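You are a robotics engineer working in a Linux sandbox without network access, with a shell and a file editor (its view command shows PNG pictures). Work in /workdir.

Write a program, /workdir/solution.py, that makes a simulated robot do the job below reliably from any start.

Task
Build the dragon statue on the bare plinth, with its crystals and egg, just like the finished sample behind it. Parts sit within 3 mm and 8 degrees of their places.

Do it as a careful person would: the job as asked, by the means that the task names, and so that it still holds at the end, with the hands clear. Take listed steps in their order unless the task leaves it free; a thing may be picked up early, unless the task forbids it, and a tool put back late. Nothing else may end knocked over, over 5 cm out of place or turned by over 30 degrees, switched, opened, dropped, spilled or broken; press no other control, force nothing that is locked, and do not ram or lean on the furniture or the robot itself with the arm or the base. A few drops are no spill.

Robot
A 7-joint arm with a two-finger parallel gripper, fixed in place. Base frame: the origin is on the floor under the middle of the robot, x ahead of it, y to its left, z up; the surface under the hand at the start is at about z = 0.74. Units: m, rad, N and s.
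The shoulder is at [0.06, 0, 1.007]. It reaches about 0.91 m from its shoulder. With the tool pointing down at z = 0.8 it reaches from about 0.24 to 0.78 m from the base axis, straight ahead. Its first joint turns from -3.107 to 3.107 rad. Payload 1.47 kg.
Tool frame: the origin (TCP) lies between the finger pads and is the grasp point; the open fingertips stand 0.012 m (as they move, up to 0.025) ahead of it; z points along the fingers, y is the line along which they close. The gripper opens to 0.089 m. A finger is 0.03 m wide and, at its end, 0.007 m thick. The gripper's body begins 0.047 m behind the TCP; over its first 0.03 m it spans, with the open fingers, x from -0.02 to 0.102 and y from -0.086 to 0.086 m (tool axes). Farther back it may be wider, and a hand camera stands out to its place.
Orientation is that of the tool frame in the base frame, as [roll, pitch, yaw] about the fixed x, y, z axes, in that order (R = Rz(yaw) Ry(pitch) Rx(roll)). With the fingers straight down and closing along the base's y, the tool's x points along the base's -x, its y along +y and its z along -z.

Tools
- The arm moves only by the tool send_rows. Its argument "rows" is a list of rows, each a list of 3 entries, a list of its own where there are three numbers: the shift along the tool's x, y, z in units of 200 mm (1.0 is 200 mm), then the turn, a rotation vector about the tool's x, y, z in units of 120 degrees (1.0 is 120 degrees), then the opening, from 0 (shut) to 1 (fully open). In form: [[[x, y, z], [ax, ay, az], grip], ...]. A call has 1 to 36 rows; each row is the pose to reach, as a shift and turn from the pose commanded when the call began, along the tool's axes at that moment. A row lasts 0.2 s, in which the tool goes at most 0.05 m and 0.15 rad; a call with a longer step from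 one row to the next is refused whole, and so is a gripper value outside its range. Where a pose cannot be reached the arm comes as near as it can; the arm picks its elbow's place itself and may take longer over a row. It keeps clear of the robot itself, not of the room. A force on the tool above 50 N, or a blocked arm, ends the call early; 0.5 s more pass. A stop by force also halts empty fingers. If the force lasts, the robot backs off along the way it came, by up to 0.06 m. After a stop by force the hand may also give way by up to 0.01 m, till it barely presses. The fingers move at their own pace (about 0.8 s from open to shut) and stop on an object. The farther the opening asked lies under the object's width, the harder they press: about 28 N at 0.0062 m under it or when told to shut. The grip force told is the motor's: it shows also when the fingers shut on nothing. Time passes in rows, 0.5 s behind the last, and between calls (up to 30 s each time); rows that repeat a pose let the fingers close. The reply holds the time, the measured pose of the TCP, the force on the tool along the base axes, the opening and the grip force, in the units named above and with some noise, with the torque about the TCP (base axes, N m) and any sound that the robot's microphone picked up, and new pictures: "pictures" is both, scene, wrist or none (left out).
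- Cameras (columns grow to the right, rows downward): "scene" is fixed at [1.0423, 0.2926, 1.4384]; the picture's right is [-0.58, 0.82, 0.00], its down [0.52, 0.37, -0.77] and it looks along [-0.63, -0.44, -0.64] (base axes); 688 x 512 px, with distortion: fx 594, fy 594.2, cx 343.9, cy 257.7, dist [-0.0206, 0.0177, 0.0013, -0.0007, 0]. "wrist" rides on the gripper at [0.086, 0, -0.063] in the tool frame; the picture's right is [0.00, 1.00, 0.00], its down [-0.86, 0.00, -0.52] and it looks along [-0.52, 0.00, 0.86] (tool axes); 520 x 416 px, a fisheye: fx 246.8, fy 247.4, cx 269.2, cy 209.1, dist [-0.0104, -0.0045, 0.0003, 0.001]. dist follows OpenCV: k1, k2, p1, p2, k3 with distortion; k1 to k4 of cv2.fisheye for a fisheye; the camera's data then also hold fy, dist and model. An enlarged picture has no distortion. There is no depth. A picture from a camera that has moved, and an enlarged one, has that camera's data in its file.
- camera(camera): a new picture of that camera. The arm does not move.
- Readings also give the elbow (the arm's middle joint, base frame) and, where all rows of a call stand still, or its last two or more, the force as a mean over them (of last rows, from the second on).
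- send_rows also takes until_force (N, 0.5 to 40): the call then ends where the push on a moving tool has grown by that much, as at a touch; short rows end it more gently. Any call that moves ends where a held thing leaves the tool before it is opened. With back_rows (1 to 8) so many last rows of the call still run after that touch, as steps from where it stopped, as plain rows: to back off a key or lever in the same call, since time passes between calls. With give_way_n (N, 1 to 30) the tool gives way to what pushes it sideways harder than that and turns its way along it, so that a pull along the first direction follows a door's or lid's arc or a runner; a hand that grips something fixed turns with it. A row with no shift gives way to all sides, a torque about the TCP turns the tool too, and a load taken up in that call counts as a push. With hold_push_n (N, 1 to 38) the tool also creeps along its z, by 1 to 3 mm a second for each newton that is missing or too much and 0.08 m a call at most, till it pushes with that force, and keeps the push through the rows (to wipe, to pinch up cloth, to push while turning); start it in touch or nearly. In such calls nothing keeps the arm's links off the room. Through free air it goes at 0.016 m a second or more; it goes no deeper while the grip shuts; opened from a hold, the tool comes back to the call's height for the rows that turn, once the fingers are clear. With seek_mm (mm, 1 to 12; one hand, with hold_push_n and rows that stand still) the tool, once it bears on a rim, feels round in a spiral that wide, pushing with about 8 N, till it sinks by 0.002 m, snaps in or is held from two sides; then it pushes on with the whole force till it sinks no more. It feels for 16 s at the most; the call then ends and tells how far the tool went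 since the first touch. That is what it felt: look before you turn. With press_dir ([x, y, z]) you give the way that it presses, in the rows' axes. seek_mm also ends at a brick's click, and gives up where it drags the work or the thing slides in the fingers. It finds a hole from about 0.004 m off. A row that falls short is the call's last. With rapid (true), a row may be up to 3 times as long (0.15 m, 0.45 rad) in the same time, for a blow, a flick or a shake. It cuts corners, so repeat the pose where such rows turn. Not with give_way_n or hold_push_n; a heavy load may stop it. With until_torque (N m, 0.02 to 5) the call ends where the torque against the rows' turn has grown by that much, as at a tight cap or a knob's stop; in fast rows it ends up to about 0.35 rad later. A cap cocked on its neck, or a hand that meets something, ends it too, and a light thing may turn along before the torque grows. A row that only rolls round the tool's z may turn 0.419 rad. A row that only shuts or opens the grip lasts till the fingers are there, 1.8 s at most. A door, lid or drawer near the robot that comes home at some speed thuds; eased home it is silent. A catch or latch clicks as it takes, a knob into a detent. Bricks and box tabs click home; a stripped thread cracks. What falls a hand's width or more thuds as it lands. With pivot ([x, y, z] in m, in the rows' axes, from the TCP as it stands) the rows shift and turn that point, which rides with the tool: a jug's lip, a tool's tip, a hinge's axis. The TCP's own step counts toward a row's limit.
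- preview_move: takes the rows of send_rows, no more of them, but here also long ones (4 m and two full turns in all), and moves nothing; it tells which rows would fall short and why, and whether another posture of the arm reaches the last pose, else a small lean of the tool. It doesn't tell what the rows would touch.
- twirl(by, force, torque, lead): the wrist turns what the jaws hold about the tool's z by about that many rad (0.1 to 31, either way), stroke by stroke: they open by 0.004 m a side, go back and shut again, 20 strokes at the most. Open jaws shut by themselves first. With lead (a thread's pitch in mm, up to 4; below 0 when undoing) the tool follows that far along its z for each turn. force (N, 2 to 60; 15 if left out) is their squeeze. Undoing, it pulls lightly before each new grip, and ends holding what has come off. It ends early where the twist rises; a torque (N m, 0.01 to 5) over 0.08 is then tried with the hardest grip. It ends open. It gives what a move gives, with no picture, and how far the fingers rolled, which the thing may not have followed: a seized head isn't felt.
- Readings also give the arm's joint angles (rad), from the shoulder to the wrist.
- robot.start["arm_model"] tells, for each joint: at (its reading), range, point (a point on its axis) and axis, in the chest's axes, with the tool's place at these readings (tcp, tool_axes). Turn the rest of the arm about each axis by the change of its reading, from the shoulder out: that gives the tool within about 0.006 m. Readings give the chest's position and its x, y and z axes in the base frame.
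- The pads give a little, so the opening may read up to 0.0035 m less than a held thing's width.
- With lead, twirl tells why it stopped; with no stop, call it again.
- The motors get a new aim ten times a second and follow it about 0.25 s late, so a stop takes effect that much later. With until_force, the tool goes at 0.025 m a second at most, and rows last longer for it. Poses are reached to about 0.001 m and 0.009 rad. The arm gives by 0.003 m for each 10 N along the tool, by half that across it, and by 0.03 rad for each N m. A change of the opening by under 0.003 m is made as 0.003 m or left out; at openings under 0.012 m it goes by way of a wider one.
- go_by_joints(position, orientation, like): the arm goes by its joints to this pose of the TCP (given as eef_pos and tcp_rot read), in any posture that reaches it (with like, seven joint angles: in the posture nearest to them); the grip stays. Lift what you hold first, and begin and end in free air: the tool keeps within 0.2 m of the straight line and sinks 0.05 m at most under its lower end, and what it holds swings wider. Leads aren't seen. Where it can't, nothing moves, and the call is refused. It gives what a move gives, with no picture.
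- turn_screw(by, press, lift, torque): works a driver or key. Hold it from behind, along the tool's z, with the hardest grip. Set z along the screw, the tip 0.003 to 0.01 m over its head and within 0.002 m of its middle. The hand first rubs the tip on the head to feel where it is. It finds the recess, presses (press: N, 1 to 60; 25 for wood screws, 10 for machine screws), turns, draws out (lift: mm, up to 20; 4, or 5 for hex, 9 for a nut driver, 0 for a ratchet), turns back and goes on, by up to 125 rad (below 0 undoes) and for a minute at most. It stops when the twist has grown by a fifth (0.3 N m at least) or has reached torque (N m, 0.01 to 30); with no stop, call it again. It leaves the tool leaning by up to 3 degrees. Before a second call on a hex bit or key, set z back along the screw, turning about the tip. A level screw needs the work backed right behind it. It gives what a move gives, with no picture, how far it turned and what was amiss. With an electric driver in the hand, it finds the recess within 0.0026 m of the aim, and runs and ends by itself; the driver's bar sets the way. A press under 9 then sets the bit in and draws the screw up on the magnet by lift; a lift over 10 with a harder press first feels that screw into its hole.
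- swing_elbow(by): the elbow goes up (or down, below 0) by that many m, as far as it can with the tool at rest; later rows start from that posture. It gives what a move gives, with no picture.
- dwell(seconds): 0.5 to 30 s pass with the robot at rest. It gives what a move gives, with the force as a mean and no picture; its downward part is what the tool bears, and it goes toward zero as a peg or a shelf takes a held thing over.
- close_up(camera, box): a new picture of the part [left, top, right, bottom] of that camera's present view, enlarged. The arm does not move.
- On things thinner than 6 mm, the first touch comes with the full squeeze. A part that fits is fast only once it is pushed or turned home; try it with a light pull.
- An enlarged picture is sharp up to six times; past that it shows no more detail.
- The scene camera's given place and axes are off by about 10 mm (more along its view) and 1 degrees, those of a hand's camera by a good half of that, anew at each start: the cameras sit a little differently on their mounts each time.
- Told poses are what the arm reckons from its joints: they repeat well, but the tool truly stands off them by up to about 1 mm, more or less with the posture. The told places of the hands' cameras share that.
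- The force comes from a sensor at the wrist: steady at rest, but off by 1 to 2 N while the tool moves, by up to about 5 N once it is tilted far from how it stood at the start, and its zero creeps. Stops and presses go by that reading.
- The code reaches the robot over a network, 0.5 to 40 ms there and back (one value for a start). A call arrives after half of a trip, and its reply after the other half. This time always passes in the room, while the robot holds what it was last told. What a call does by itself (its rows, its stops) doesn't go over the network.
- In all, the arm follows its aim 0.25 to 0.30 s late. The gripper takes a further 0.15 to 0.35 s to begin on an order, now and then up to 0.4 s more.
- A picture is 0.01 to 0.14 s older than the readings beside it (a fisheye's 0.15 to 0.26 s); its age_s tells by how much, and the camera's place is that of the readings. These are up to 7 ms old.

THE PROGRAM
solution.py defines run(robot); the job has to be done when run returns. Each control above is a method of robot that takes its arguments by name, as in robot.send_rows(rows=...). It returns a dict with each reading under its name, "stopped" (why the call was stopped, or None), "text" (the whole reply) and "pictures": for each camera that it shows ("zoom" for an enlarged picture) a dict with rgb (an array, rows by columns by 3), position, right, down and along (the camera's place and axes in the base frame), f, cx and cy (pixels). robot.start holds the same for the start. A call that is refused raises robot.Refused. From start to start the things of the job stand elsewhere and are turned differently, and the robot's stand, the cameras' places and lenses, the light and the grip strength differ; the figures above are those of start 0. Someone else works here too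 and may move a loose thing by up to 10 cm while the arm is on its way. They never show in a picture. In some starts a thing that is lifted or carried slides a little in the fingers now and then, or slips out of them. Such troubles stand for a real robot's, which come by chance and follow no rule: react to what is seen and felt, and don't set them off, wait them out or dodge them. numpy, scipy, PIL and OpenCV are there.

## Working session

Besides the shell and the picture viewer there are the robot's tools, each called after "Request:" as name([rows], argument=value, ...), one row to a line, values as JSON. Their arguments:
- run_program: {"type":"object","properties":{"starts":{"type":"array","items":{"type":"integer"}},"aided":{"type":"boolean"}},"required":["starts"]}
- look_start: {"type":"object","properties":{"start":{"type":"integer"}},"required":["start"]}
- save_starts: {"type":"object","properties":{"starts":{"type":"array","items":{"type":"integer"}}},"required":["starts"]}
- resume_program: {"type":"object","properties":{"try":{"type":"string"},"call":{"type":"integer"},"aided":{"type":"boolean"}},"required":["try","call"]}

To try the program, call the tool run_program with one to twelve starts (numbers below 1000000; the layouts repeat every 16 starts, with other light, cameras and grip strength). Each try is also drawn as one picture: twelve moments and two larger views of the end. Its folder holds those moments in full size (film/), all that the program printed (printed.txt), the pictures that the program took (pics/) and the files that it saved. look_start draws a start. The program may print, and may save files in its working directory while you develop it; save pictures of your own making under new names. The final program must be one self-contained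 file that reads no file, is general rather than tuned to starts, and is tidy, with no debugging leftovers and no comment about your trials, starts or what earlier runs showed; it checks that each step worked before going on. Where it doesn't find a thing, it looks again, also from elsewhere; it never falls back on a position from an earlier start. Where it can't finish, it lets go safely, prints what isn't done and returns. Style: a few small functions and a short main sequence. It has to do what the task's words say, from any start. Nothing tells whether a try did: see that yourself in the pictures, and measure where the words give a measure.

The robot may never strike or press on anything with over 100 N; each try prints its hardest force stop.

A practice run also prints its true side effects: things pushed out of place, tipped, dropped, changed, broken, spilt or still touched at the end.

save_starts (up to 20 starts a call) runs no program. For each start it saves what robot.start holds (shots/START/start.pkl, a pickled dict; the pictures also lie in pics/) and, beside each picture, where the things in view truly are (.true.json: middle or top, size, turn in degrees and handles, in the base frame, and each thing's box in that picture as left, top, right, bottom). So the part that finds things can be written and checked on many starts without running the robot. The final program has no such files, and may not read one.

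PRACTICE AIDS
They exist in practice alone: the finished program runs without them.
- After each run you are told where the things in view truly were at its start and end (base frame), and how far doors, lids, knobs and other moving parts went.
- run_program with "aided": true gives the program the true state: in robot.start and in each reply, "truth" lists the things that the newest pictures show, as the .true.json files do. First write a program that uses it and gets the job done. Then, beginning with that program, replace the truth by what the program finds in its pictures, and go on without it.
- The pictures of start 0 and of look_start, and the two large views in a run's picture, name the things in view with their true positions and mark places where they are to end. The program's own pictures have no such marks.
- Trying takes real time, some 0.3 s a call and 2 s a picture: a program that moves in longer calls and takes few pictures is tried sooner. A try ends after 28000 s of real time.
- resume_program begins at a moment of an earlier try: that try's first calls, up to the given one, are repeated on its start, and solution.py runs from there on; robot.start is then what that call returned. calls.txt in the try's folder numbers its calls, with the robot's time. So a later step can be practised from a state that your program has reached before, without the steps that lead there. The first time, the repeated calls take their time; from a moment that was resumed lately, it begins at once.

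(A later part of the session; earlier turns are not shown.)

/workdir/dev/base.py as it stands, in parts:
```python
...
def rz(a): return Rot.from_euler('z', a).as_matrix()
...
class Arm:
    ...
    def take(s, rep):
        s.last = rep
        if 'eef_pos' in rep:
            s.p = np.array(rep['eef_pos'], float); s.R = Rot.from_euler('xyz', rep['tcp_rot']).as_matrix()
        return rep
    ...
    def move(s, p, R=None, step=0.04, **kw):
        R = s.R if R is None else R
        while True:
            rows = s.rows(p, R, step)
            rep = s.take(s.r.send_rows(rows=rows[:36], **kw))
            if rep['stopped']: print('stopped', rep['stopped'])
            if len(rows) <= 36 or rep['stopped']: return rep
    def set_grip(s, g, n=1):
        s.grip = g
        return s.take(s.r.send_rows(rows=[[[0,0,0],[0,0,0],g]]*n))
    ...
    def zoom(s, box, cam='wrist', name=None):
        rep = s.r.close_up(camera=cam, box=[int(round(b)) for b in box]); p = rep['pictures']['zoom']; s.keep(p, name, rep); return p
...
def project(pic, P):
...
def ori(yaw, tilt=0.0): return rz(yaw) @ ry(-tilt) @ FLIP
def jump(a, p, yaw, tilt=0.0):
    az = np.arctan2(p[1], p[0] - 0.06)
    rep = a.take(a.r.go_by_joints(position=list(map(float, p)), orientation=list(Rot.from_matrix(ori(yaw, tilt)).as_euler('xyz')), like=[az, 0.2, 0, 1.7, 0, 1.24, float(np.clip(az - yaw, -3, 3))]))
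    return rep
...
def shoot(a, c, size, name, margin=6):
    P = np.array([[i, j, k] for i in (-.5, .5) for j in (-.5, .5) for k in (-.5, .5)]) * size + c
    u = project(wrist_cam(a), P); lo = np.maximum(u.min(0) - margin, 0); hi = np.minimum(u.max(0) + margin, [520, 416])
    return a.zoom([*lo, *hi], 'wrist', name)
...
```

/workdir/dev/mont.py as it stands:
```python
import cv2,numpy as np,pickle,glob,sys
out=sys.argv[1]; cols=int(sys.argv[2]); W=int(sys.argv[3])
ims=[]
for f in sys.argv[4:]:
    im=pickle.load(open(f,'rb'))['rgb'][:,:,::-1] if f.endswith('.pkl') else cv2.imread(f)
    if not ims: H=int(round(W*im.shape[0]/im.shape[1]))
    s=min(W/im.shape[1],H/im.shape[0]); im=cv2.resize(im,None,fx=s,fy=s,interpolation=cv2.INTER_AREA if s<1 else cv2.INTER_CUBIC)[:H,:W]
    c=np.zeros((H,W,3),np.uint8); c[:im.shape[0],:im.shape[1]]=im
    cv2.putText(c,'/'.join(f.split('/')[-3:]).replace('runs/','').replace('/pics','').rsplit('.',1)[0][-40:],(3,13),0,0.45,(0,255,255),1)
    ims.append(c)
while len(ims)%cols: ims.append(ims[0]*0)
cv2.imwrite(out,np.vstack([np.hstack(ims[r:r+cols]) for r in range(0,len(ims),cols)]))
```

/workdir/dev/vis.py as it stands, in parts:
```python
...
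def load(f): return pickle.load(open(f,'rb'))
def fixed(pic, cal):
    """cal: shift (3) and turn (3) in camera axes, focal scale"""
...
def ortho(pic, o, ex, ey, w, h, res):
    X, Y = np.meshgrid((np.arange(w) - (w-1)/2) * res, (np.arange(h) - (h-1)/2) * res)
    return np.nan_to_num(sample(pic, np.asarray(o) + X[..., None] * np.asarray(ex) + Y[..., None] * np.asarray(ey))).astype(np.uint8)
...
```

View /workdir/v/b.png

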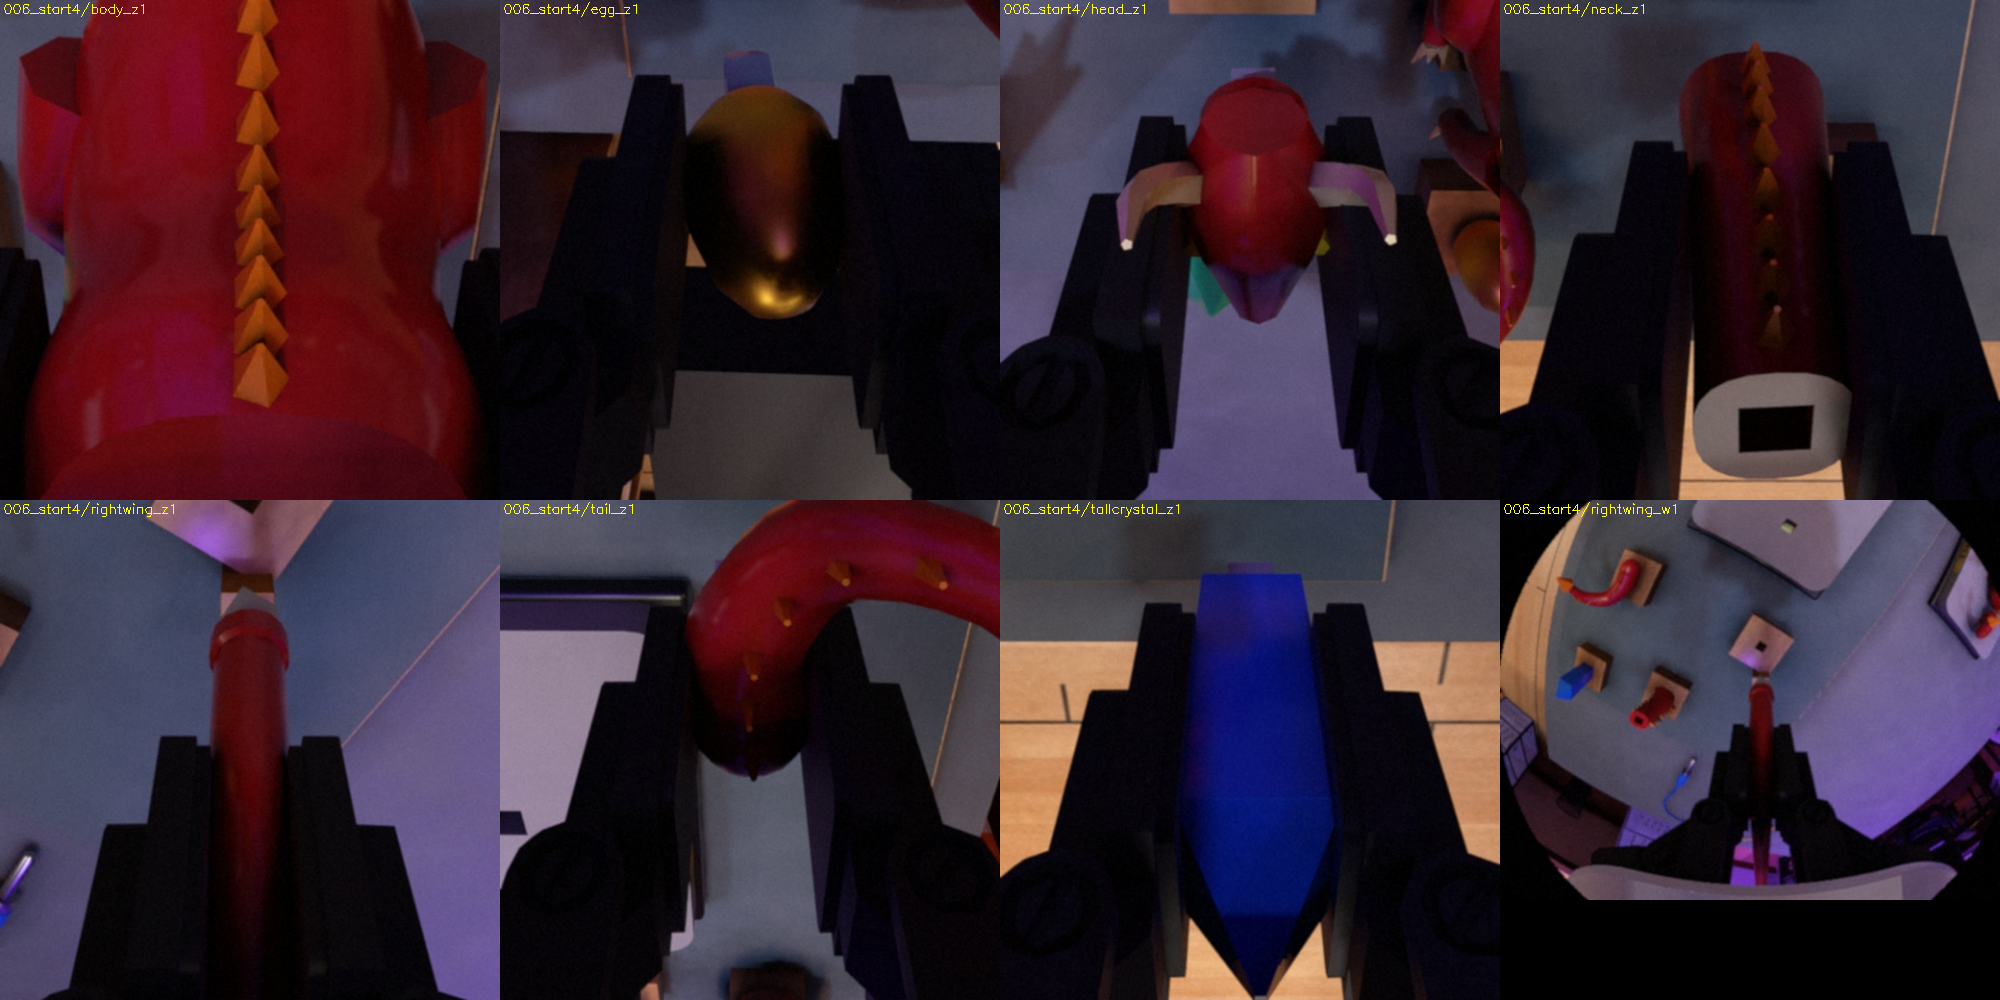

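View /workdir/v/a.png

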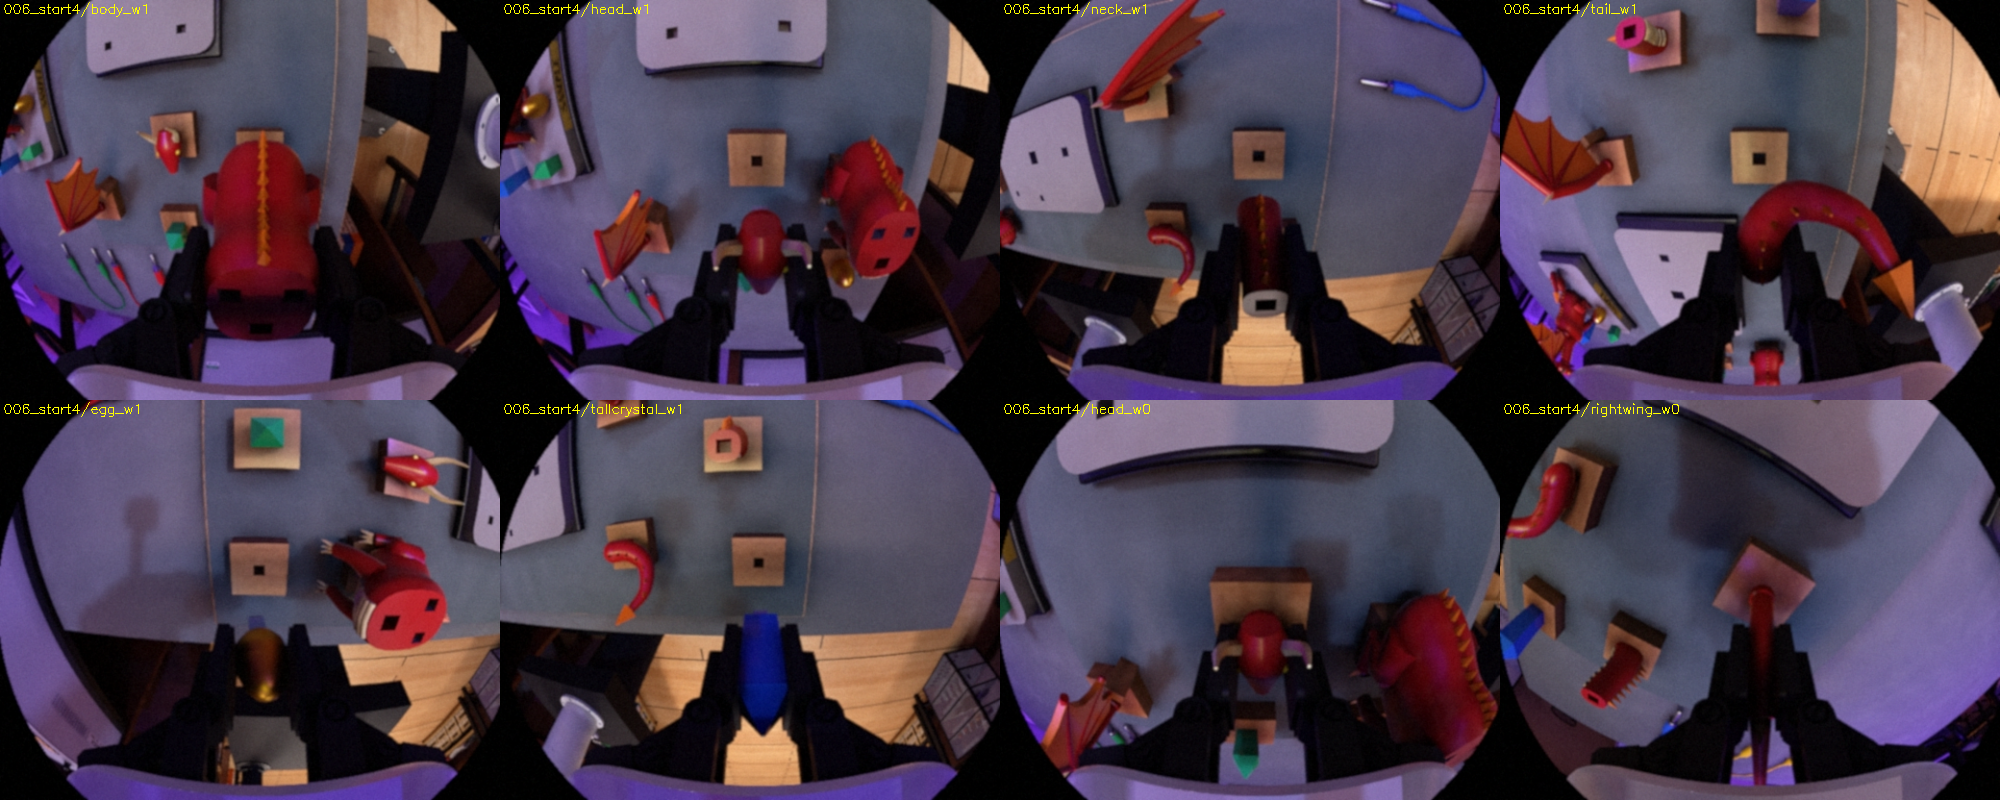

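```bash
cd /workdir; cat > dev/ex5.py <<'EOF'
O = np.array([.53885, -.1405, .7828])
def scene_shot(a, c, h, name):
    u = project(a.r.start['pictures']['scene'], c)[0]
    u = np.clip(u, h, np.array([688, 512]) - h)
    return a.zoom([u[0]-h, u[1]-h*.75, u[0]+h, u[1]+h*.75], 'scene', name)
def run(robot):
    a = Arm(robot)
    p0 = np.array([0.55, -0.14, 0.9]); R0 = ori(0.0)
    jump(a, p0, 0.0); cmd = p0.copy(); cR = R0
    def go(p, R=None, rep=1, **kw):
        nonlocal cmd, cR
        R = cR if R is None else R
        d = cR.T @ (p - cmd); w = Rot.from_matrix(cR.T @ R).as_rotvec(); n = int(max(1, np.ceil(np.linalg.norm(d) / .02), np.ceil(np.linalg.norm(w) / .1)))
        rows = [[list(d * k / n / .2), list(w * k / n / np.radians(120)), 1.0] for k in list(range(1, n + 1)) + [n] * (rep - 1)]
        a.take(robot.send_rows(rows=rows, **kw)); cmd = p.copy(); cR = R
        e0 = a.p - p
        a.take(robot.dwell(seconds=0.5))
        print('cmd', np.round((p - p0) * 1000, 2), np.round(Rot.from_matrix(R @ R0.T).as_rotvec() * 1000, 1), 'err0', np.round(e0 * 1000, 1), 'err', np.round((a.p - p) * 1000, 1), np.round(Rot.from_matrix(a.R @ R.T).as_rotvec() * 1000, 0))
    print('small x steps')
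    for k in range(1, 9): go(p0 + [0.0003 * k, 0, 0])
    for k in range(7, -1, -1): go(p0 + [0.0003 * k, 0, 0])
    print('small yaw steps')
    for k in range(1, 9): go(p0, rz(0.002 * k) @ R0)
    print('vertical returns')
    for k in range(8):
        p = p0 + [0.0003 * k, 0.0002 * k, 0]
        go(p + [0, 0, .01], R0); go(p, R0, rep=3 if k > 3 else 1)
    print('slow, until force')
    for k in range(6):
        go(p0 + [0, 0, -.003 * (k + 1)], R0, until_force=5)
    cmd = None
    sc = robot.start['pictures']['scene']; al = sc['along']; yaw = np.arctan2(al[1], al[0])
    for name, blk, off, gyaw, op in [('tall crystal', (-.1108, -.2905), (0, 0, .05), 0, .04), ('dragon body', (-.105, .195), (0, .005, .066), -np.pi/2, .07)]:
        n = name.split()[-1]
        b = O + [*blk, -.0097]; g = b + off; R = ori(gyaw)
        a.set_grip(op / .089); jump(a, [g[0], g[1], 0.95], gyaw)
        a.move(g, R, step=.01, until_force=6); a.set_grip(0); g1 = a.p.copy()
        a.move(a.p + [0, 0, .02], step=.004); a.move(a.p + [0, 0, .12], step=.02)
        if n == 'body':
            a.move(a.p + [0, -.05, 0]); a.take(robot.dwell(seconds=.5)); 
            a.move(a.p + [0, 0.05, 0], ori(gyaw, 0.5)); a.take(robot.dwell(seconds=.5)); shoot(a, b, np.array([.07, .07, .02]), 'bodyblock')
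        p = np.array([0.42, 0.0, 1.05])
        for k, (y, t) in enumerate([(yaw + np.pi, 0.75), (yaw + np.pi, 1.2)]):
            jump(a, p, y, t); a.take(robot.dwell(seconds=.5)); scene_shot(a, a.p + a.R @ [0, 0, .03], 58, n + '_p%d' % k)
        jump(a, [g[0], g[1], 0.97], gyaw); a.move(g1 + [0, 0, .02], R); rep = a.move(g1, R, step=.002, until_force=6); print(a.p - g1)
        a.set_grip(op / .089); a.move([a.p[0], a.p[1], .95])
EOF
cat dev/base.py dev/ex5.py > solution.py
```

```text
(no output)
```

Request:
run_program(starts=[4], aided=true)

```text
start 4: the program ran to its end; ended at 156 s after 132 calls; force stops 0; side effects: none; picture: runs/007_start4/film.png
truly, at the start (base frame, m): dragon body middle [0.435, 0.062, 0.803], turned -90.0 degrees; dragon tail middle [0.433, -0.319, 0.793], turned -90.0 degrees; tall crystal middle [0.43, -0.43, 0.799], turned -90.0 degrees; short crystal middle [0.53, 0.15, 0.788], turned -90.0 degrees; dragon egg middle [0.43, 0.155, 0.785], turned -90.0 degrees; right dragon wing middle [0.611, -0.346, 0.817], turned -90.0 degrees; left dragon wing middle [0.614, 0.084, 0.817], turned -90.0 degrees; dragon neck middle [0.528, -0.41, 0.792], turned 0.0 degrees; dragon head middle [0.52, 0.046, 0.79], turned -90.0 degrees; bare dragon plinth middle [0.54, -0.14, 0.77], turned -90.0 degrees; figurine board middle [0.52, -0.14, 0.764], turned -90.0 degrees
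truly, at the end (base frame, m): dragon body middle [0.435, 0.063, 0.803], turned -90.0 degrees; dragon tail middle [0.433, -0.319, 0.793], turned -90.0 degrees; tall crystal middle [0.43, -0.43, 0.799], turned -90.0 degrees; short crystal middle [0.53, 0.15, 0.788], turned -90.0 degrees; dragon egg middle [0.43, 0.155, 0.785], turned -90.0 degrees; left dragon wing middle [0.613, 0.084, 0.817], turned -90.0 degrees; dragon neck middle [0.528, -0.41, 0.792], turned 0.0 degrees; dragon head middle [0.52, 0.046, 0.79], turned -90.0 degrees; bare dragon plinth middle [0.54, -0.14, 0.77], turned -90.0 degrees; figurine board middle [0.52, -0.14, 0.764], turned -90.0 degrees; red patch plug middle [0.602, 0.264, 0.747], turned 180.0 degrees; red patch plug middle [0.688, 0.264, 0.747], turned 180.0 degrees; sample dragon statue middle [0.786, -0.042, 0.841], turned -84.0 degrees; green patch plug middle [0.727, 0.264, 0.747], turned -180.0 degrees; red patch lead middle [0.645, 0.37, 0.743]
3. -4.]
cmd [0. 0. 0.] [0. 0. 6.] err0 [-0.1  0.1  0.2] err [-0.1  0.1  0.2] [-1.  3.  3.]
cmd [0. 0. 0.] [0. 0. 8.] err0 [-0.1  0.1  0.2] err [-0.1  0.1  0.2] [-1.  3.  1.]
cmd [0. 0. 0.] [ 0.  0. 10.] err0 [-0.1  0.1  0.2] err [-0.1  0.1  0.2] [-1.  3. -1.]
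cmd [0. 0. 0.] [ 0.  0. 12.] err0 [-0.1  0.1  0.2] err [-0.1  0.1  0.2] [-1.  3. -3.]
cmd [0. 0. 0.] [ 0.  0. 14.] err0 [-0.1  0.1  0.2] err [-0.1  0.1  0.2] [-1.  3. -5.]
cmd [0. 0. 0.] [ 0.  0. 16.] err0 [-0.1  0.1  0.2] err [-0.1  0.1  0.2] [1. 4. 1.]
vertical returns
cmd [ 0.  0. 10.] [0. 0. 0.] err0 [-0.5  0.5 -0.2] err [-0.3  0.4 -0.2] [-1.  5.  0.]
cmd [0. 0. 0.] [0. 0. 0.] err0 [ 0.2  0.2 -0.1] err [ 0.1  0.3 -0.1] [-1.  2.  0.]
cmd [ 0.3  0.2 10. ] [0. 0. 0.] err0 [-0.2 -0.1  0.4] err [ 0.  -0.2  0.4] [-1.  2.  0.]
cmd [0.3 0.2 0. ] [0. 0. 0.] err0 [-0.3  0.1 -0.3] err [-0.2  0.   0.1] [-1.  2.  0.]
cmd [ 0.6  0.4 10. ] [0. 0. 0.] err0 [-0.1  0.6  0. ] err [0.1 0.4 0.2] [-1.  2.  0.]
cmd [0.6 0.4 0. ] [0. 0. 0.] err0 [-0.2 -0.2 -0.2] err [-0.3 -0.1 -0.3] [-1.  2.  0.]
cmd [ 0.9  0.6 10. ] [0. 0. 0.] err0 [0.1 0.5 0. ] err [ 0.2  0.3 -0.1] [-1.  2.  0.]
cmd [0.9 0.6 0. ] [0. 0. 0.] err0 [-0.1 -0.1  0.5] err [-0.2  0.3  0.2] [-1.  2.  0.]
cmd [ 1.2  0.8 10. ] [0. 0. 0.] err0 [-0.4  0.  -0.1] err [-0.3  0.   0.1] [-1.  2.  0.]
cmd [1.2 0.8 0. ] [0. 0. 0.] err0 [ 0.   0.1 -0.2] err [ 0.   0.1 -0.1] [-1.  2.  0.]
cmd [ 1.5  1.  10. ] [0. 0. 0.] err0 [ 0.   0.4 -0.3] err [ 0.1  0.4 -0.4] [-1.  2.  0.]
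cmd [1.5 1.  0. ] [0. 0. 0.] err0 [ 0.2  0.1 -0.4] err [ 0.2  0.  -0.3] [-1.  2.  0.]
cmd [ 1.8  1.2 10. ] [0. 0. 0.] err0 [-0.5  0.2 -0.3] err [-0.4  0.2 -0.4] [-1.  2.  0.]
cmd [1.8 1.2 0. ] [0. 0. 0.] err0 [-0.1  0.2 -0.4] err [-0.2  0.2 -0.3] [-1.  2.  0.]
cmd [ 2.1  1.4 10. ] [0. 0. 0.] err0 [-0.6  0.  -0.7] err [-0.5 -0.2 -0.5] [-1.  2.  0.]
cmd [2.1 1.4 0. ] [0. 0. 0.] err0 [0.  0.  0.1] err [0.  0.  0.2] [-1.  2.  0.]
slow, until force
cmd [ 0.  0. -3.] [0. 0. 0.] err0 [ 0.1  0.3 -0.5] err [ 0.2  0.5 -0.2] [-1.  2.  0.]
cmd [ 0.  0. -6.] [0. 0. 0.] err0 [ 0.1  0.4 -0.3] err [0.2 0.4 0.1] [-1.  2.  0.]
cmd [ 0.  0. -9.] [0. 0. 0.] err0 [ 0.2  0.5 -0.1] err [0.3 0.5 0.3] [-1.  2.  0.]
cmd [  0.   0. -12.] [0. 0. 0.] err0 [-0.5 -0.1 -0.2] err [-0.5 -0.1  0.1] [-1.  2.  0.]
cmd [  0.   0. -15.] [0. 0. 0.] err0 [-0.7 -0.2  0. ] err [-0.8 -0.2  0.2] [-1.  2.  0.]
cmd [  0.   0. -18.] [0. 0. 0.] err0 [-0.3 -0.4 -0.2] err [-0.3 -0.3 -0.2] [-1.  2.  0.]
[ 0.e+00  4.e-04 -1.e-04]
[0.0004 0.0002 0.    ]
```

```bash
cd /workdir; R=runs/007_start4; head -24 $R/printed.txt; python3 dev/mont.py v/a.png 3 660 $R/*.pkl
```

```text
small x steps
cmd [0.3 0.  0. ] [0. 0. 0.] err0 [-0.5 -0.1  0.4] err [-0.5 -0.1  0.4] [ 1.  3. -2.]
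cmd [0.6 0.  0. ] [0. 0. 0.] err0 [-0.8 -0.1  0.4] err [-0.8 -0.1  0.4] [ 1.  3. -0.]
cmd [0.9 0.  0. ] [0. 0. 0.] err0 [-0.   0.5  0.4] err [-0.   0.5  0.4] [ 1.  3. -0.]
cmd [1.2 0.  0. ] [0. 0. 0.] err0 [-0.1 -0.5  0.3] err [-0.1 -0.4  0.3] [ 1.  3. -0.]
cmd [1.5 0.  0. ] [0. 0. 0.] err0 [-0.4 -0.4  0.3] err [-0.4 -0.4  0.3] [ 1.  3. -0.]
cmd [1.8 0.  0. ] [0. 0. 0.] err0 [-0.7 -0.4  0.3] err [-0.7 -0.4  0.3] [ 1.  3. -0.]
cmd [2.1 0.  0. ] [0. 0. 0.] err0 [0.1 0.2 0.1] err [0.  0.2 0.2] [ 1.  3. -0.]
cmd [2.4 0.  0. ] [0. 0. 0.] err0 [-0.3  0.2  0.2] err [-0.3  0.2  0.2] [ 1.  3. -0.]
cmd [2.1 0.  0. ] [0. 0. 0.] err0 [0.  0.2 0.2] err [0.  0.2 0.2] [ 1.  3. -0.]
cmd [1.8 0.  0. ] [0. 0. 0.] err0 [0.3 0.2 0.2] err [0.3 0.2 0.2] [ 1.  3. -0.]
cmd [1.5 0.  0. ] [0. 0. 0.] err0 [ 0.  -0.3  0.2] err [-0.1 -0.3  0.1] [ 1.  3. -0.]
cmd [1.2 0.  0. ] [0. 0. 0.] err0 [ 0.2 -0.3  0.1] err [ 0.2 -0.3  0.1] [ 1.  3. -0.]
cmd [0.9 0.  0. ] [0. 0. 0.] err0 [ 0.5 -0.3  0.1] err [ 0.5 -0.3  0.1] [ 1.  3. -0.]
cmd [0.6 0.  0. ] [0. 0. 0.] err0 [ 0.8 -0.3  0.1] err [ 0.8 -0.3  0.1] [ 1.  3. -0.]
cmd [0.3 0.  0. ] [0. 0. 0.] err0 [-0.4  0.1  0.3] err [-0.4  0.1  0.2] [ 1.  3. -0.]
cmd [0. 0. 0.] [0. 0. 0.] err0 [-0.1  0.1  0.2] err [-0.1  0.1  0.2] [ 1.  3. -0.]
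small yaw steps
cmd [0. 0. 0.] [0. 0. 2.] err0 [-0.1  0.1  0.2] err [-0.1  0.1  0.2] [ 1.  3. -2.]
cmd [0. 0. 0.] [0. 0. 4.] err0 [-0.1  0.1  0.2] err [-0.1  0.1  0.2] [ 1.  3. -4.]
cmd [0. 0. 0.] [0. 0. 6.] err0 [-0.1  0.1  0.2] err [-0.1  0.1  0.2] [-1.  3.  3.]
cmd [0. 0. 0.] [0. 0. 8.] err0 [-0.1  0.1  0.2] err [-0.1  0.1  0.2] [-1.  3.  1.]
cmd [0. 0. 0.] [ 0.  0. 10.] err0 [-0.1  0.1  0.2] err [-0.1  0.1  0.2] [-1.  3. -1.]
cmd [0. 0. 0.] [ 0.  0. 12.] err0 [-0.1  0.1  0.2] err [-0.1  0.1  0.2] [-1.  3. -3.]
```

View /workdir/v/a.png

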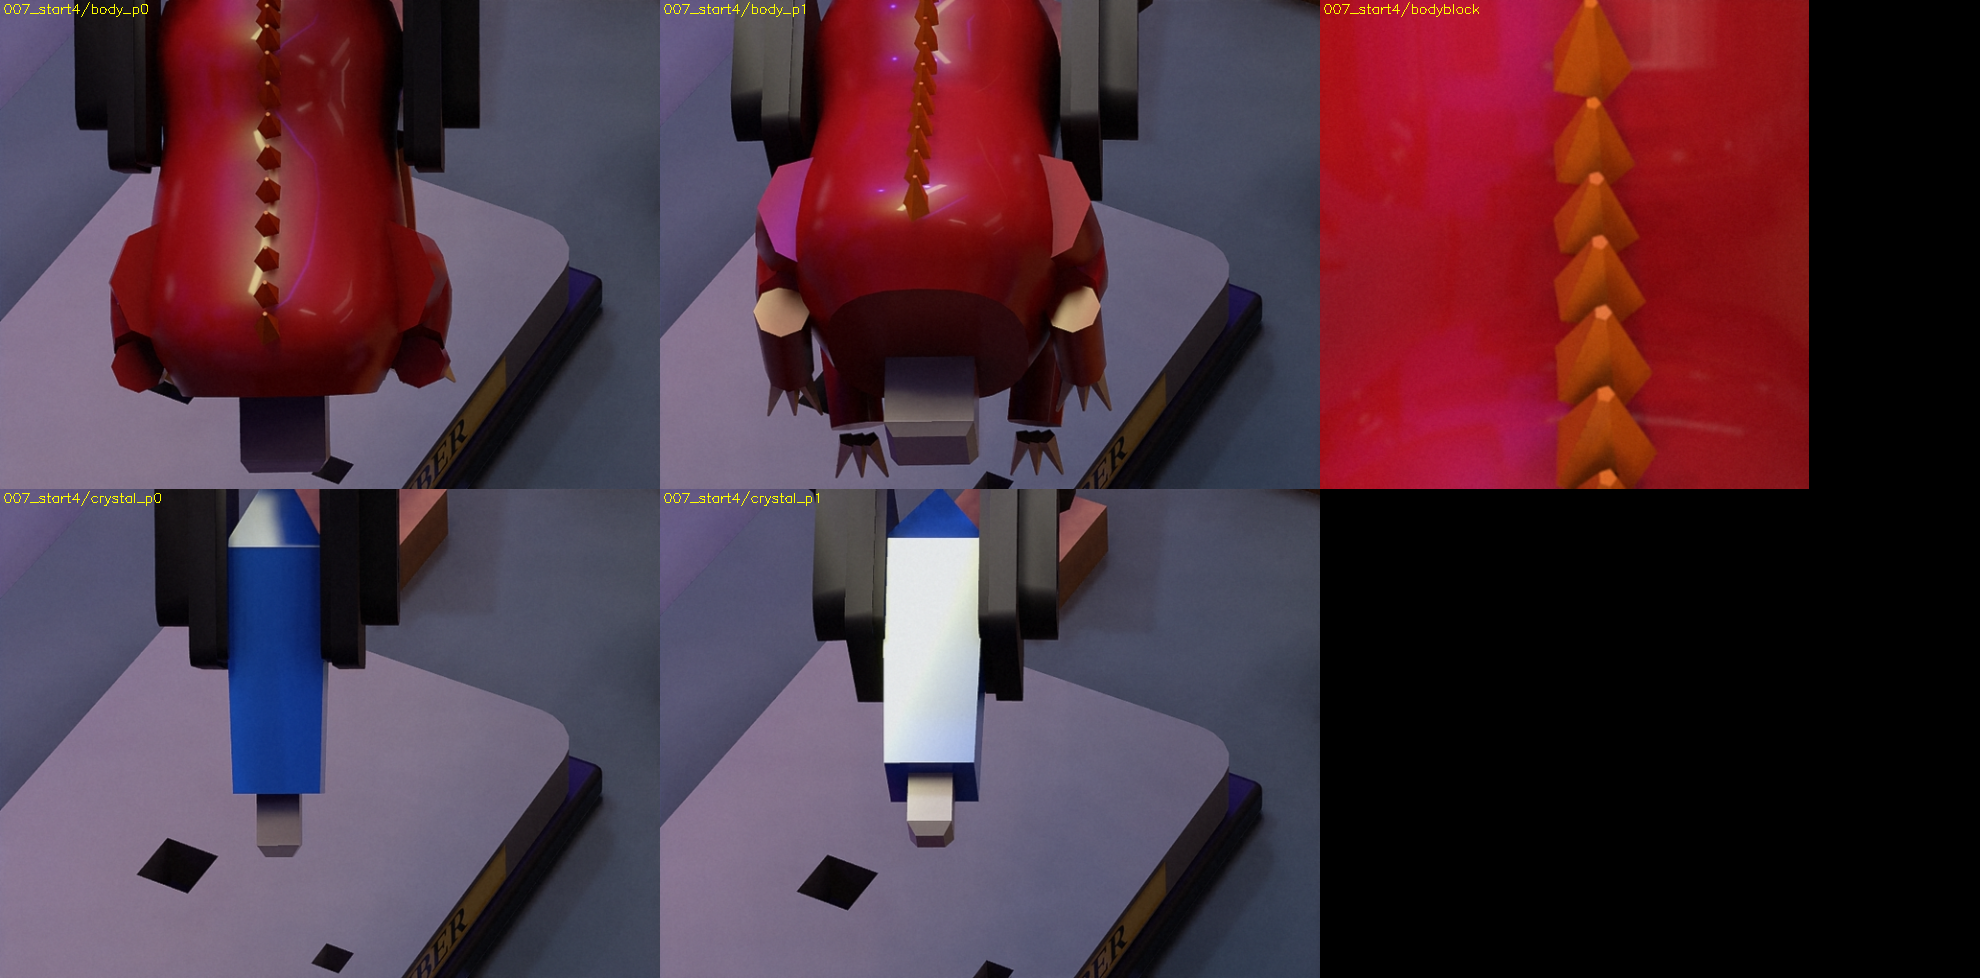

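```bash
cd /workdir; cat > dev/t7.py <<'EOF'
from vis import *
cal=np.load('dev/cal4.npy'); O=np.array([.53885,-.1405,.7828])
p=fixed(load('runs/006_start4/body_w1.pkl'),cal)
im=ortho(p,O+[-.105,.195,-.0097],[0,-1,0],[-1,0,0],500,400,.0002).copy()
for t in range(-50,51,5): cv2.line(im,(250+t*5,0),(250+t*5,400 if t%10==0 else 20),(255,255,0) if t==0 else (0,150,150),1)
cv2.imwrite('v/a.png',im[:,:,::-1])
EOF
python3 dev/t7.py
cat > dev/ex6.py <<'EOF'
def run(robot):
    a = Arm(robot)
    T = {t['name']: t for t in robot.start['truth']}
    P = np.array(T['dragon body']['centre']) - [-.105, .202, .033]; P[2] = 0.784
    pickle.dump(P, open('P.pkl', 'wb'))
    sc = robot.start['pictures']['scene']
    def shot(c, h, name):
        u = project(sc, c)[0]
        if u[0] < 25 or u[0] > 663 or u[1] < 25 or u[1] > 487: return
        u = np.clip(u, h, np.array([688, 512]) - h)
        a.zoom([u[0]-h, u[1]-h*.75, u[0]+h, u[1]+h*.75], 'scene', name)
    shot(P, 100, 'plinth')
    for n, t in T.items():
        if 'dragon' in n and 'plinth' not in n and 'sample' not in n or 'crystal' in n: shot(t['centre'], 72 if 'wing' in n or 'body' in n else 58, n.replace('dragon', '').replace(' ', ''))
EOF
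cat dev/base.py dev/ex6.py > solution.py
```

```text
(no output)
```

View /workdir/v/a.png

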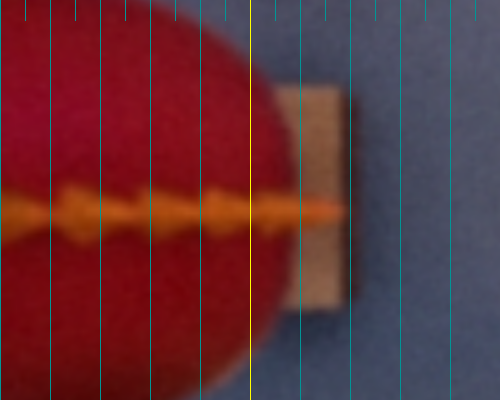

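Request:
run_program(starts=[0,5,9,12,15,2], aided=true)

```text
start 0: the program ran to its end; ended at 0 s after 10 calls; force stops 0; side effects: none; picture: runs/008_start0/film.png
truly, at the start (base frame, m): dragon body middle [0.535, 0.062, 0.803], turned -90.0 degrees; dragon tail middle [0.533, -0.319, 0.793], turned -90.0 degrees; tall crystal middle [0.53, -0.43, 0.799], turned -90.0 degrees; short crystal middle [0.63, 0.15, 0.788], turned -90.0 degrees; dragon egg middle [0.53, 0.155, 0.785], turned -90.0 degrees; right dragon wing middle [0.712, -0.346, 0.817], turned -90.0 degrees; left dragon wing middle [0.713, 0.084, 0.817], turned -90.0 degrees; dragon neck middle [0.628, -0.41, 0.792], turned 0.0 degrees; dragon head middle [0.62, 0.046, 0.79], turned -90.0 degrees; bare dragon plinth middle [0.64, -0.14, 0.77], turned -90.0 degrees; figurine board middle [0.62, -0.14, 0.764], turned -90.0 degrees
truly, at the end (base frame, m): dragon body middle [0.535, 0.062, 0.803], turned -90.0 degrees; dragon tail middle [0.533, -0.319, 0.793], turned -90.0 degrees; tall crystal middle [0.53, -0.43, 0.799], turned -90.0 degrees; short crystal middle [0.63, 0.15, 0.788], turned -90.0 degrees; dragon egg middle [0.53, 0.155, 0.785], turned -90.0 degrees; right dragon wing middle [0.712, -0.346, 0.817], turned -90.0 degrees; left dragon wing middle [0.713, 0.084, 0.817], turned -90.0 degrees; dragon neck middle [0.628, -0.41, 0.792], turned 0.0 degrees; dragon head middle [0.62, 0.046, 0.79], turned -90.0 degrees; bare dragon plinth middle [0.64, -0.14, 0.77], turned -90.0 degrees; figurine board middle [0.62, -0.14, 0.764], turned -90.0 degrees

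start 5: the program ran to its end; ended at 0 s after 10 calls; force stops 0; side effects: none; picture: runs/008_start5/film.png
truly, at the start (base frame, m): dragon body middle [0.535, 0.012, 0.803], turned -90.0 degrees; dragon tail middle [0.533, -0.369, 0.793], turned -90.0 degrees; tall crystal middle [0.53, -0.48, 0.799], turned -90.0 degrees; short crystal middle [0.63, 0.1, 0.788], turned -90.0 degrees; dragon egg middle [0.53, 0.105, 0.785], turned -90.0 degrees; right dragon wing middle [0.711, -0.396, 0.817], turned -90.0 degrees; left dragon wing middle [0.713, 0.034, 0.817], turned -90.0 degrees; dragon neck middle [0.628, -0.46, 0.792], turned 0.0 degrees; dragon head middle [0.62, -0.005, 0.79], turned -90.0 degrees; bare dragon plinth middle [0.64, -0.19, 0.77], turned -90.0 degrees; figurine board middle [0.62, -0.19, 0.764], turned -90.0 degrees
truly, at the end (base frame, m): dragon body middle [0.535, 0.012, 0.803], turned -90.0 degrees; dragon tail middle [0.533, -0.369, 0.793], turned -90.0 degrees; tall crystal middle [0.53, -0.48, 0.799], turned -90.0 degrees; short crystal middle [0.63, 0.1, 0.788], turned -90.0 degrees; dragon egg middle [0.53, 0.105, 0.785], turned -90.0 degrees; right dragon wing middle [0.711, -0.396, 0.817], turned -90.0 degrees; left dragon wing middle [0.713, 0.034, 0.817], turned -90.0 degrees; dragon neck middle [0.628, -0.46, 0.792], turned 0.0 degrees; dragon head middle [0.62, -0.005, 0.79], turned -90.0 degrees; bare dragon plinth middle [0.64, -0.19, 0.77], turned -90.0 degrees; figurine board middle [0.62, -0.19, 0.764], turned -90.0 degrees

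start 9: the program ran to its end; ended at 0 s after 10 calls; force stops 0; side effects: none; picture: runs/008_start9/film.png
truly, at the start (base frame, m): dragon body middle [0.585, 0.012, 0.803], turned -90.0 degrees; dragon tail middle [0.583, -0.369, 0.793], turned -90.0 degrees; tall crystal middle [0.58, -0.48, 0.799], turned -90.0 degrees; short crystal middle [0.68, 0.1, 0.788], turned -90.0 degrees; dragon egg middle [0.58, 0.105, 0.785], turned -90.0 degrees; right dragon wing middle [0.762, -0.396, 0.817], turned -90.0 degrees; left dragon wing middle [0.763, 0.034, 0.817], turned -90.0 degrees; dragon neck middle [0.678, -0.46, 0.792], turned 0.0 degrees; dragon head middle [0.67, -0.004, 0.79], turned -90.0 degrees
truly, at the end (base frame, m): dragon body middle [0.585, 0.012, 0.803], turned -90.0 degrees; dragon tail middle [0.583, -0.369, 0.793], turned -90.0 degrees; tall crystal middle [0.58, -0.48, 0.799], turned -90.0 degrees; short crystal middle [0.68, 0.1, 0.788], turned -90.0 degrees; dragon egg middle [0.58, 0.105, 0.785], turned -90.0 degrees; right dragon wing middle [0.762, -0.396, 0.817], turned -90.0 degrees; left dragon wing middle [0.763, 0.034, 0.817], turned -90.0 degrees; dragon neck middle [0.678, -0.46, 0.792], turned 0.0 degrees; dragon head middle [0.67, -0.004, 0.79], turned -90.0 degrees

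start 12: the program ran to its end; ended at 0 s after 10 calls; force stops 0; side effects: none; picture: runs/008_start12/film.png
truly, at the start (base frame, m): dragon body middle [0.585, 0.012, 0.803], turned -90.0 degrees; dragon tail middle [0.583, -0.369, 0.793], turned -90.0 degrees; tall crystal middle [0.58, -0.48, 0.799], turned -90.0 degrees; short crystal middle [0.68, 0.1, 0.788], turned -90.0 degrees; dragon egg middle [0.58, 0.105, 0.785], turned -90.0 degrees; right dragon wing middle [0.761, -0.396, 0.817], turned -90.0 degrees; left dragon wing middle [0.763, 0.034, 0.817], turned -90.0 degrees; dragon neck middle [0.678, -0.46, 0.792], turned 0.0 degrees; dragon head middle [0.67, -0.005, 0.79], turned -90.0 degrees; reel deck speed knob middle [0.245, 0.475, 0.9], turned to 0.0 degrees (shut 0.0, open 60.0); reel deck rewind button middle [0.49, 0.475, 0.894], slid to -0.0 (shut 0.0, open 0.002); reel deck power switch middle [0.185, 0.475, 0.903], turned to -0.0 degrees (shut 0.0, open 44.0); reel deck wind button middle [0.532, 0.475, 0.894], slid to -0.0 (shut 0.0, open 0.002); reel deck play button middle [0.574, 0.475, 0.894], slid to -0.0 (shut 0.0, open 0.002)
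truly, at the end (base frame, m): dragon body middle [0.585, 0.012, 0.803], turned -90.0 degrees; dragon tail middle [0.583, -0.369, 0.793], turned -90.0 degrees; tall crystal middle [0.58, -0.48, 0.799], turned -90.0 degrees; short crystal middle [0.68, 0.1, 0.788], turned -90.0 degrees; dragon egg middle [0.58, 0.105, 0.785], turned -90.0 degrees; right dragon wing middle [0.761, -0.396, 0.817], turned -90.0 degrees; left dragon wing middle [0.763, 0.034, 0.817], turned -90.0 degrees; dragon neck middle [0.678, -0.46, 0.792], turned 0.0 degrees; dragon head middle [0.67, -0.005, 0.79], turned -90.0 degrees; reel deck speed knob middle [0.245, 0.475, 0.9], turned to 0.0 degrees (shut 0.0, open 60.0); reel deck rewind button middle [0.49, 0.475, 0.894], slid to -0.0 (shut 0.0, open 0.002); reel deck power switch middle [0.185, 0.475, 0.903], turned to -0.0 degrees (shut 0.0, open 44.0); reel deck wind button middle [0.532, 0.475, 0.894], slid to -0.0 (shut 0.0, open 0.002); reel deck play button middle [0.574, 0.475, 0.894], slid to -0.0 (shut 0.0, open 0.002)
truly, parts that move: reel deck speed knob turns from 0 (shut) to 60 (open) degrees: 0 at the start, 0 to 0 on the way, 0 at the end; reel deck rewind button slides from 0 (shut) to 2 (open) mm: -0 at the start, -0 to -0 on the way, -0 at the end; reel deck power switch turns from 0 (shut) to 44 (open) degrees: -0 at the start, -0 to -0 on the way, -0 at the end; reel deck wind button slides from 0 (shut) to 2 (open) mm: -0 at the start, -0 to -0 on the way, -0 at the end; reel deck play button slides from 0 (shut) to 2 (open) mm: -0 at the start, -0 to -0 on the way, -0 at the end

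start 15: the program ran to its end; ended at 0 s after 10 calls; force stops 0; side effects: none; picture: runs/008_start15/film.png
truly, at the start (base frame, m): dragon body middle [0.435, 0.012, 0.803], turned -90.0 degrees; dragon tail middle [0.433, -0.369, 0.793], turned -90.0 degrees; tall crystal middle [0.43, -0.48, 0.799], turned -90.0 degrees; short crystal middle [0.53, 0.1, 0.788], turned -90.0 degrees; dragon egg middle [0.43, 0.105, 0.785], turned -90.0 degrees; right dragon wing middle [0.611, -0.396, 0.817], turned -90.0 degrees; left dragon wing middle [0.613, 0.034, 0.817], turned -90.0 degrees; dragon neck middle [0.528, -0.46, 0.792], turned 0.0 degrees; dragon head middle [0.52, -0.004, 0.79], turned -90.0 degrees; red patch plug middle [0.602, 0.214, 0.747], turned 180.0 degrees; bare dragon plinth middle [0.54, -0.19, 0.77], turned -90.0 degrees; reel deck play button middle [0.424, 0.475, 0.894], slid to -0.0 (shut 0.0, open 0.002); reel deck wind button middle [0.382, 0.475, 0.894], slid to -0.0 (shut 0.0, open 0.002); reel deck stop button middle [0.466, 0.475, 0.894], slid to -0.0 (shut 0.0, open 0.002); figurine board middle [0.52, -0.19, 0.764], turned -90.0 degrees; reel deck rewind button middle [0.34, 0.475, 0.894], slid to -0.0 (shut 0.0, open 0.002)
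truly, at the end (base frame, m): dragon body middle [0.435, 0.012, 0.803], turned -90.0 degrees; dragon tail middle [0.433, -0.369, 0.793], turned -90.0 degrees; tall crystal middle [0.43, -0.48, 0.799], turned -90.0 degrees; short crystal middle [0.53, 0.1, 0.788], turned -90.0 degrees; dragon egg middle [0.43, 0.105, 0.785], turned -90.0 degrees; right dragon wing middle [0.611, -0.396, 0.817], turned -90.0 degrees; left dragon wing middle [0.613, 0.034, 0.817], turned -90.0 degrees; dragon neck middle [0.528, -0.46, 0.792], turned 0.0 degrees; dragon head middle [0.52, -0.004, 0.79], turned -90.0 degrees; red patch plug middle [0.602, 0.214, 0.747], turned 180.0 degrees; bare dragon plinth middle [0.54, -0.19, 0.77], turned -90.0 degrees; reel deck play button middle [0.424, 0.475, 0.894], slid to -0.0 (shut 0.0, open 0.002); reel deck wind button middle [0.382, 0.475, 0.894], slid to -0.0 (shut 0.0, open 0.002); reel deck stop button middle [0.466, 0.475, 0.894], slid to -0.0 (shut 0.0, open 0.002); figurine board middle [0.52, -0.19, 0.764], turned -90.0 degrees; reel deck rewind button middle [0.34, 0.475, 0.894], slid to -0.0 (shut 0.0, open 0.002)
truly, parts that move: reel deck play button slides from 0 (shut) to 2 (open) mm: -0 at the start, -0 to -0 on the way, -0 at the end; reel deck wind button slides from 0 (shut) to 2 (open) mm: -0 at the start, -0 to -0 on the way, -0 at the end; reel deck stop button slides from 0 (shut) to 2 (open) mm: -0 at the start, -0 to -0 on the way, -0 at the end; reel deck rewind button slides from 0 (shut) to 2 (open) mm: -0 at the start, -0 to -0 on the way, -0 at the end

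start 2: the program ran to its end; ended at 0 s after 10 calls; force stops 0; side effects: none; picture: runs/008_start2/film.png
truly, at the start (base frame, m): dragon body middle [0.535, 0.012, 0.803], turned -90.0 degrees; dragon tail middle [0.533, -0.369, 0.793], turned -90.0 degrees; tall crystal middle [0.53, -0.48, 0.799], turned -90.0 degrees; short crystal middle [0.63, 0.1, 0.788], turned -90.0 degrees; dragon egg middle [0.53, 0.105, 0.785], turned -90.0 degrees; right dragon wing middle [0.711, -0.396, 0.817], turned -90.0 degrees; left dragon wing middle [0.713, 0.034, 0.817], turned -90.0 degrees; dragon neck middle [0.628, -0.46, 0.792], turned 0.0 degrees; dragon head middle [0.62, -0.005, 0.79], turned -90.0 degrees; bare dragon plinth middle [0.64, -0.19, 0.77], turned -90.0 degrees; figurine board middle [0.62, -0.19, 0.764], turned -90.0 degrees
truly, at the end (base frame, m): dragon body middle [0.535, 0.012, 0.803], turned -90.0 degrees; dragon tail middle [0.533, -0.369, 0.793], turned -90.0 degrees; tall crystal middle [0.53, -0.48, 0.799], turned -90.0 degrees; short crystal middle [0.63, 0.1, 0.788], turned -90.0 degrees; dragon egg middle [0.53, 0.105, 0.785], turned -90.0 degrees; right dragon wing middle [0.711, -0.396, 0.817], turned -90.0 degrees; left dragon wing middle [0.713, 0.034, 0.817], turned -90.0 degrees; dragon neck middle [0.628, -0.46, 0.792], turned 0.0 degrees; dragon head middle [0.62, -0.005, 0.79], turned -90.0 degrees; bare dragon plinth middle [0.64, -0.19, 0.77], turned -90.0 degrees; figurine board middle [0.62, -0.19, 0.764], turned -90.0 degrees
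```

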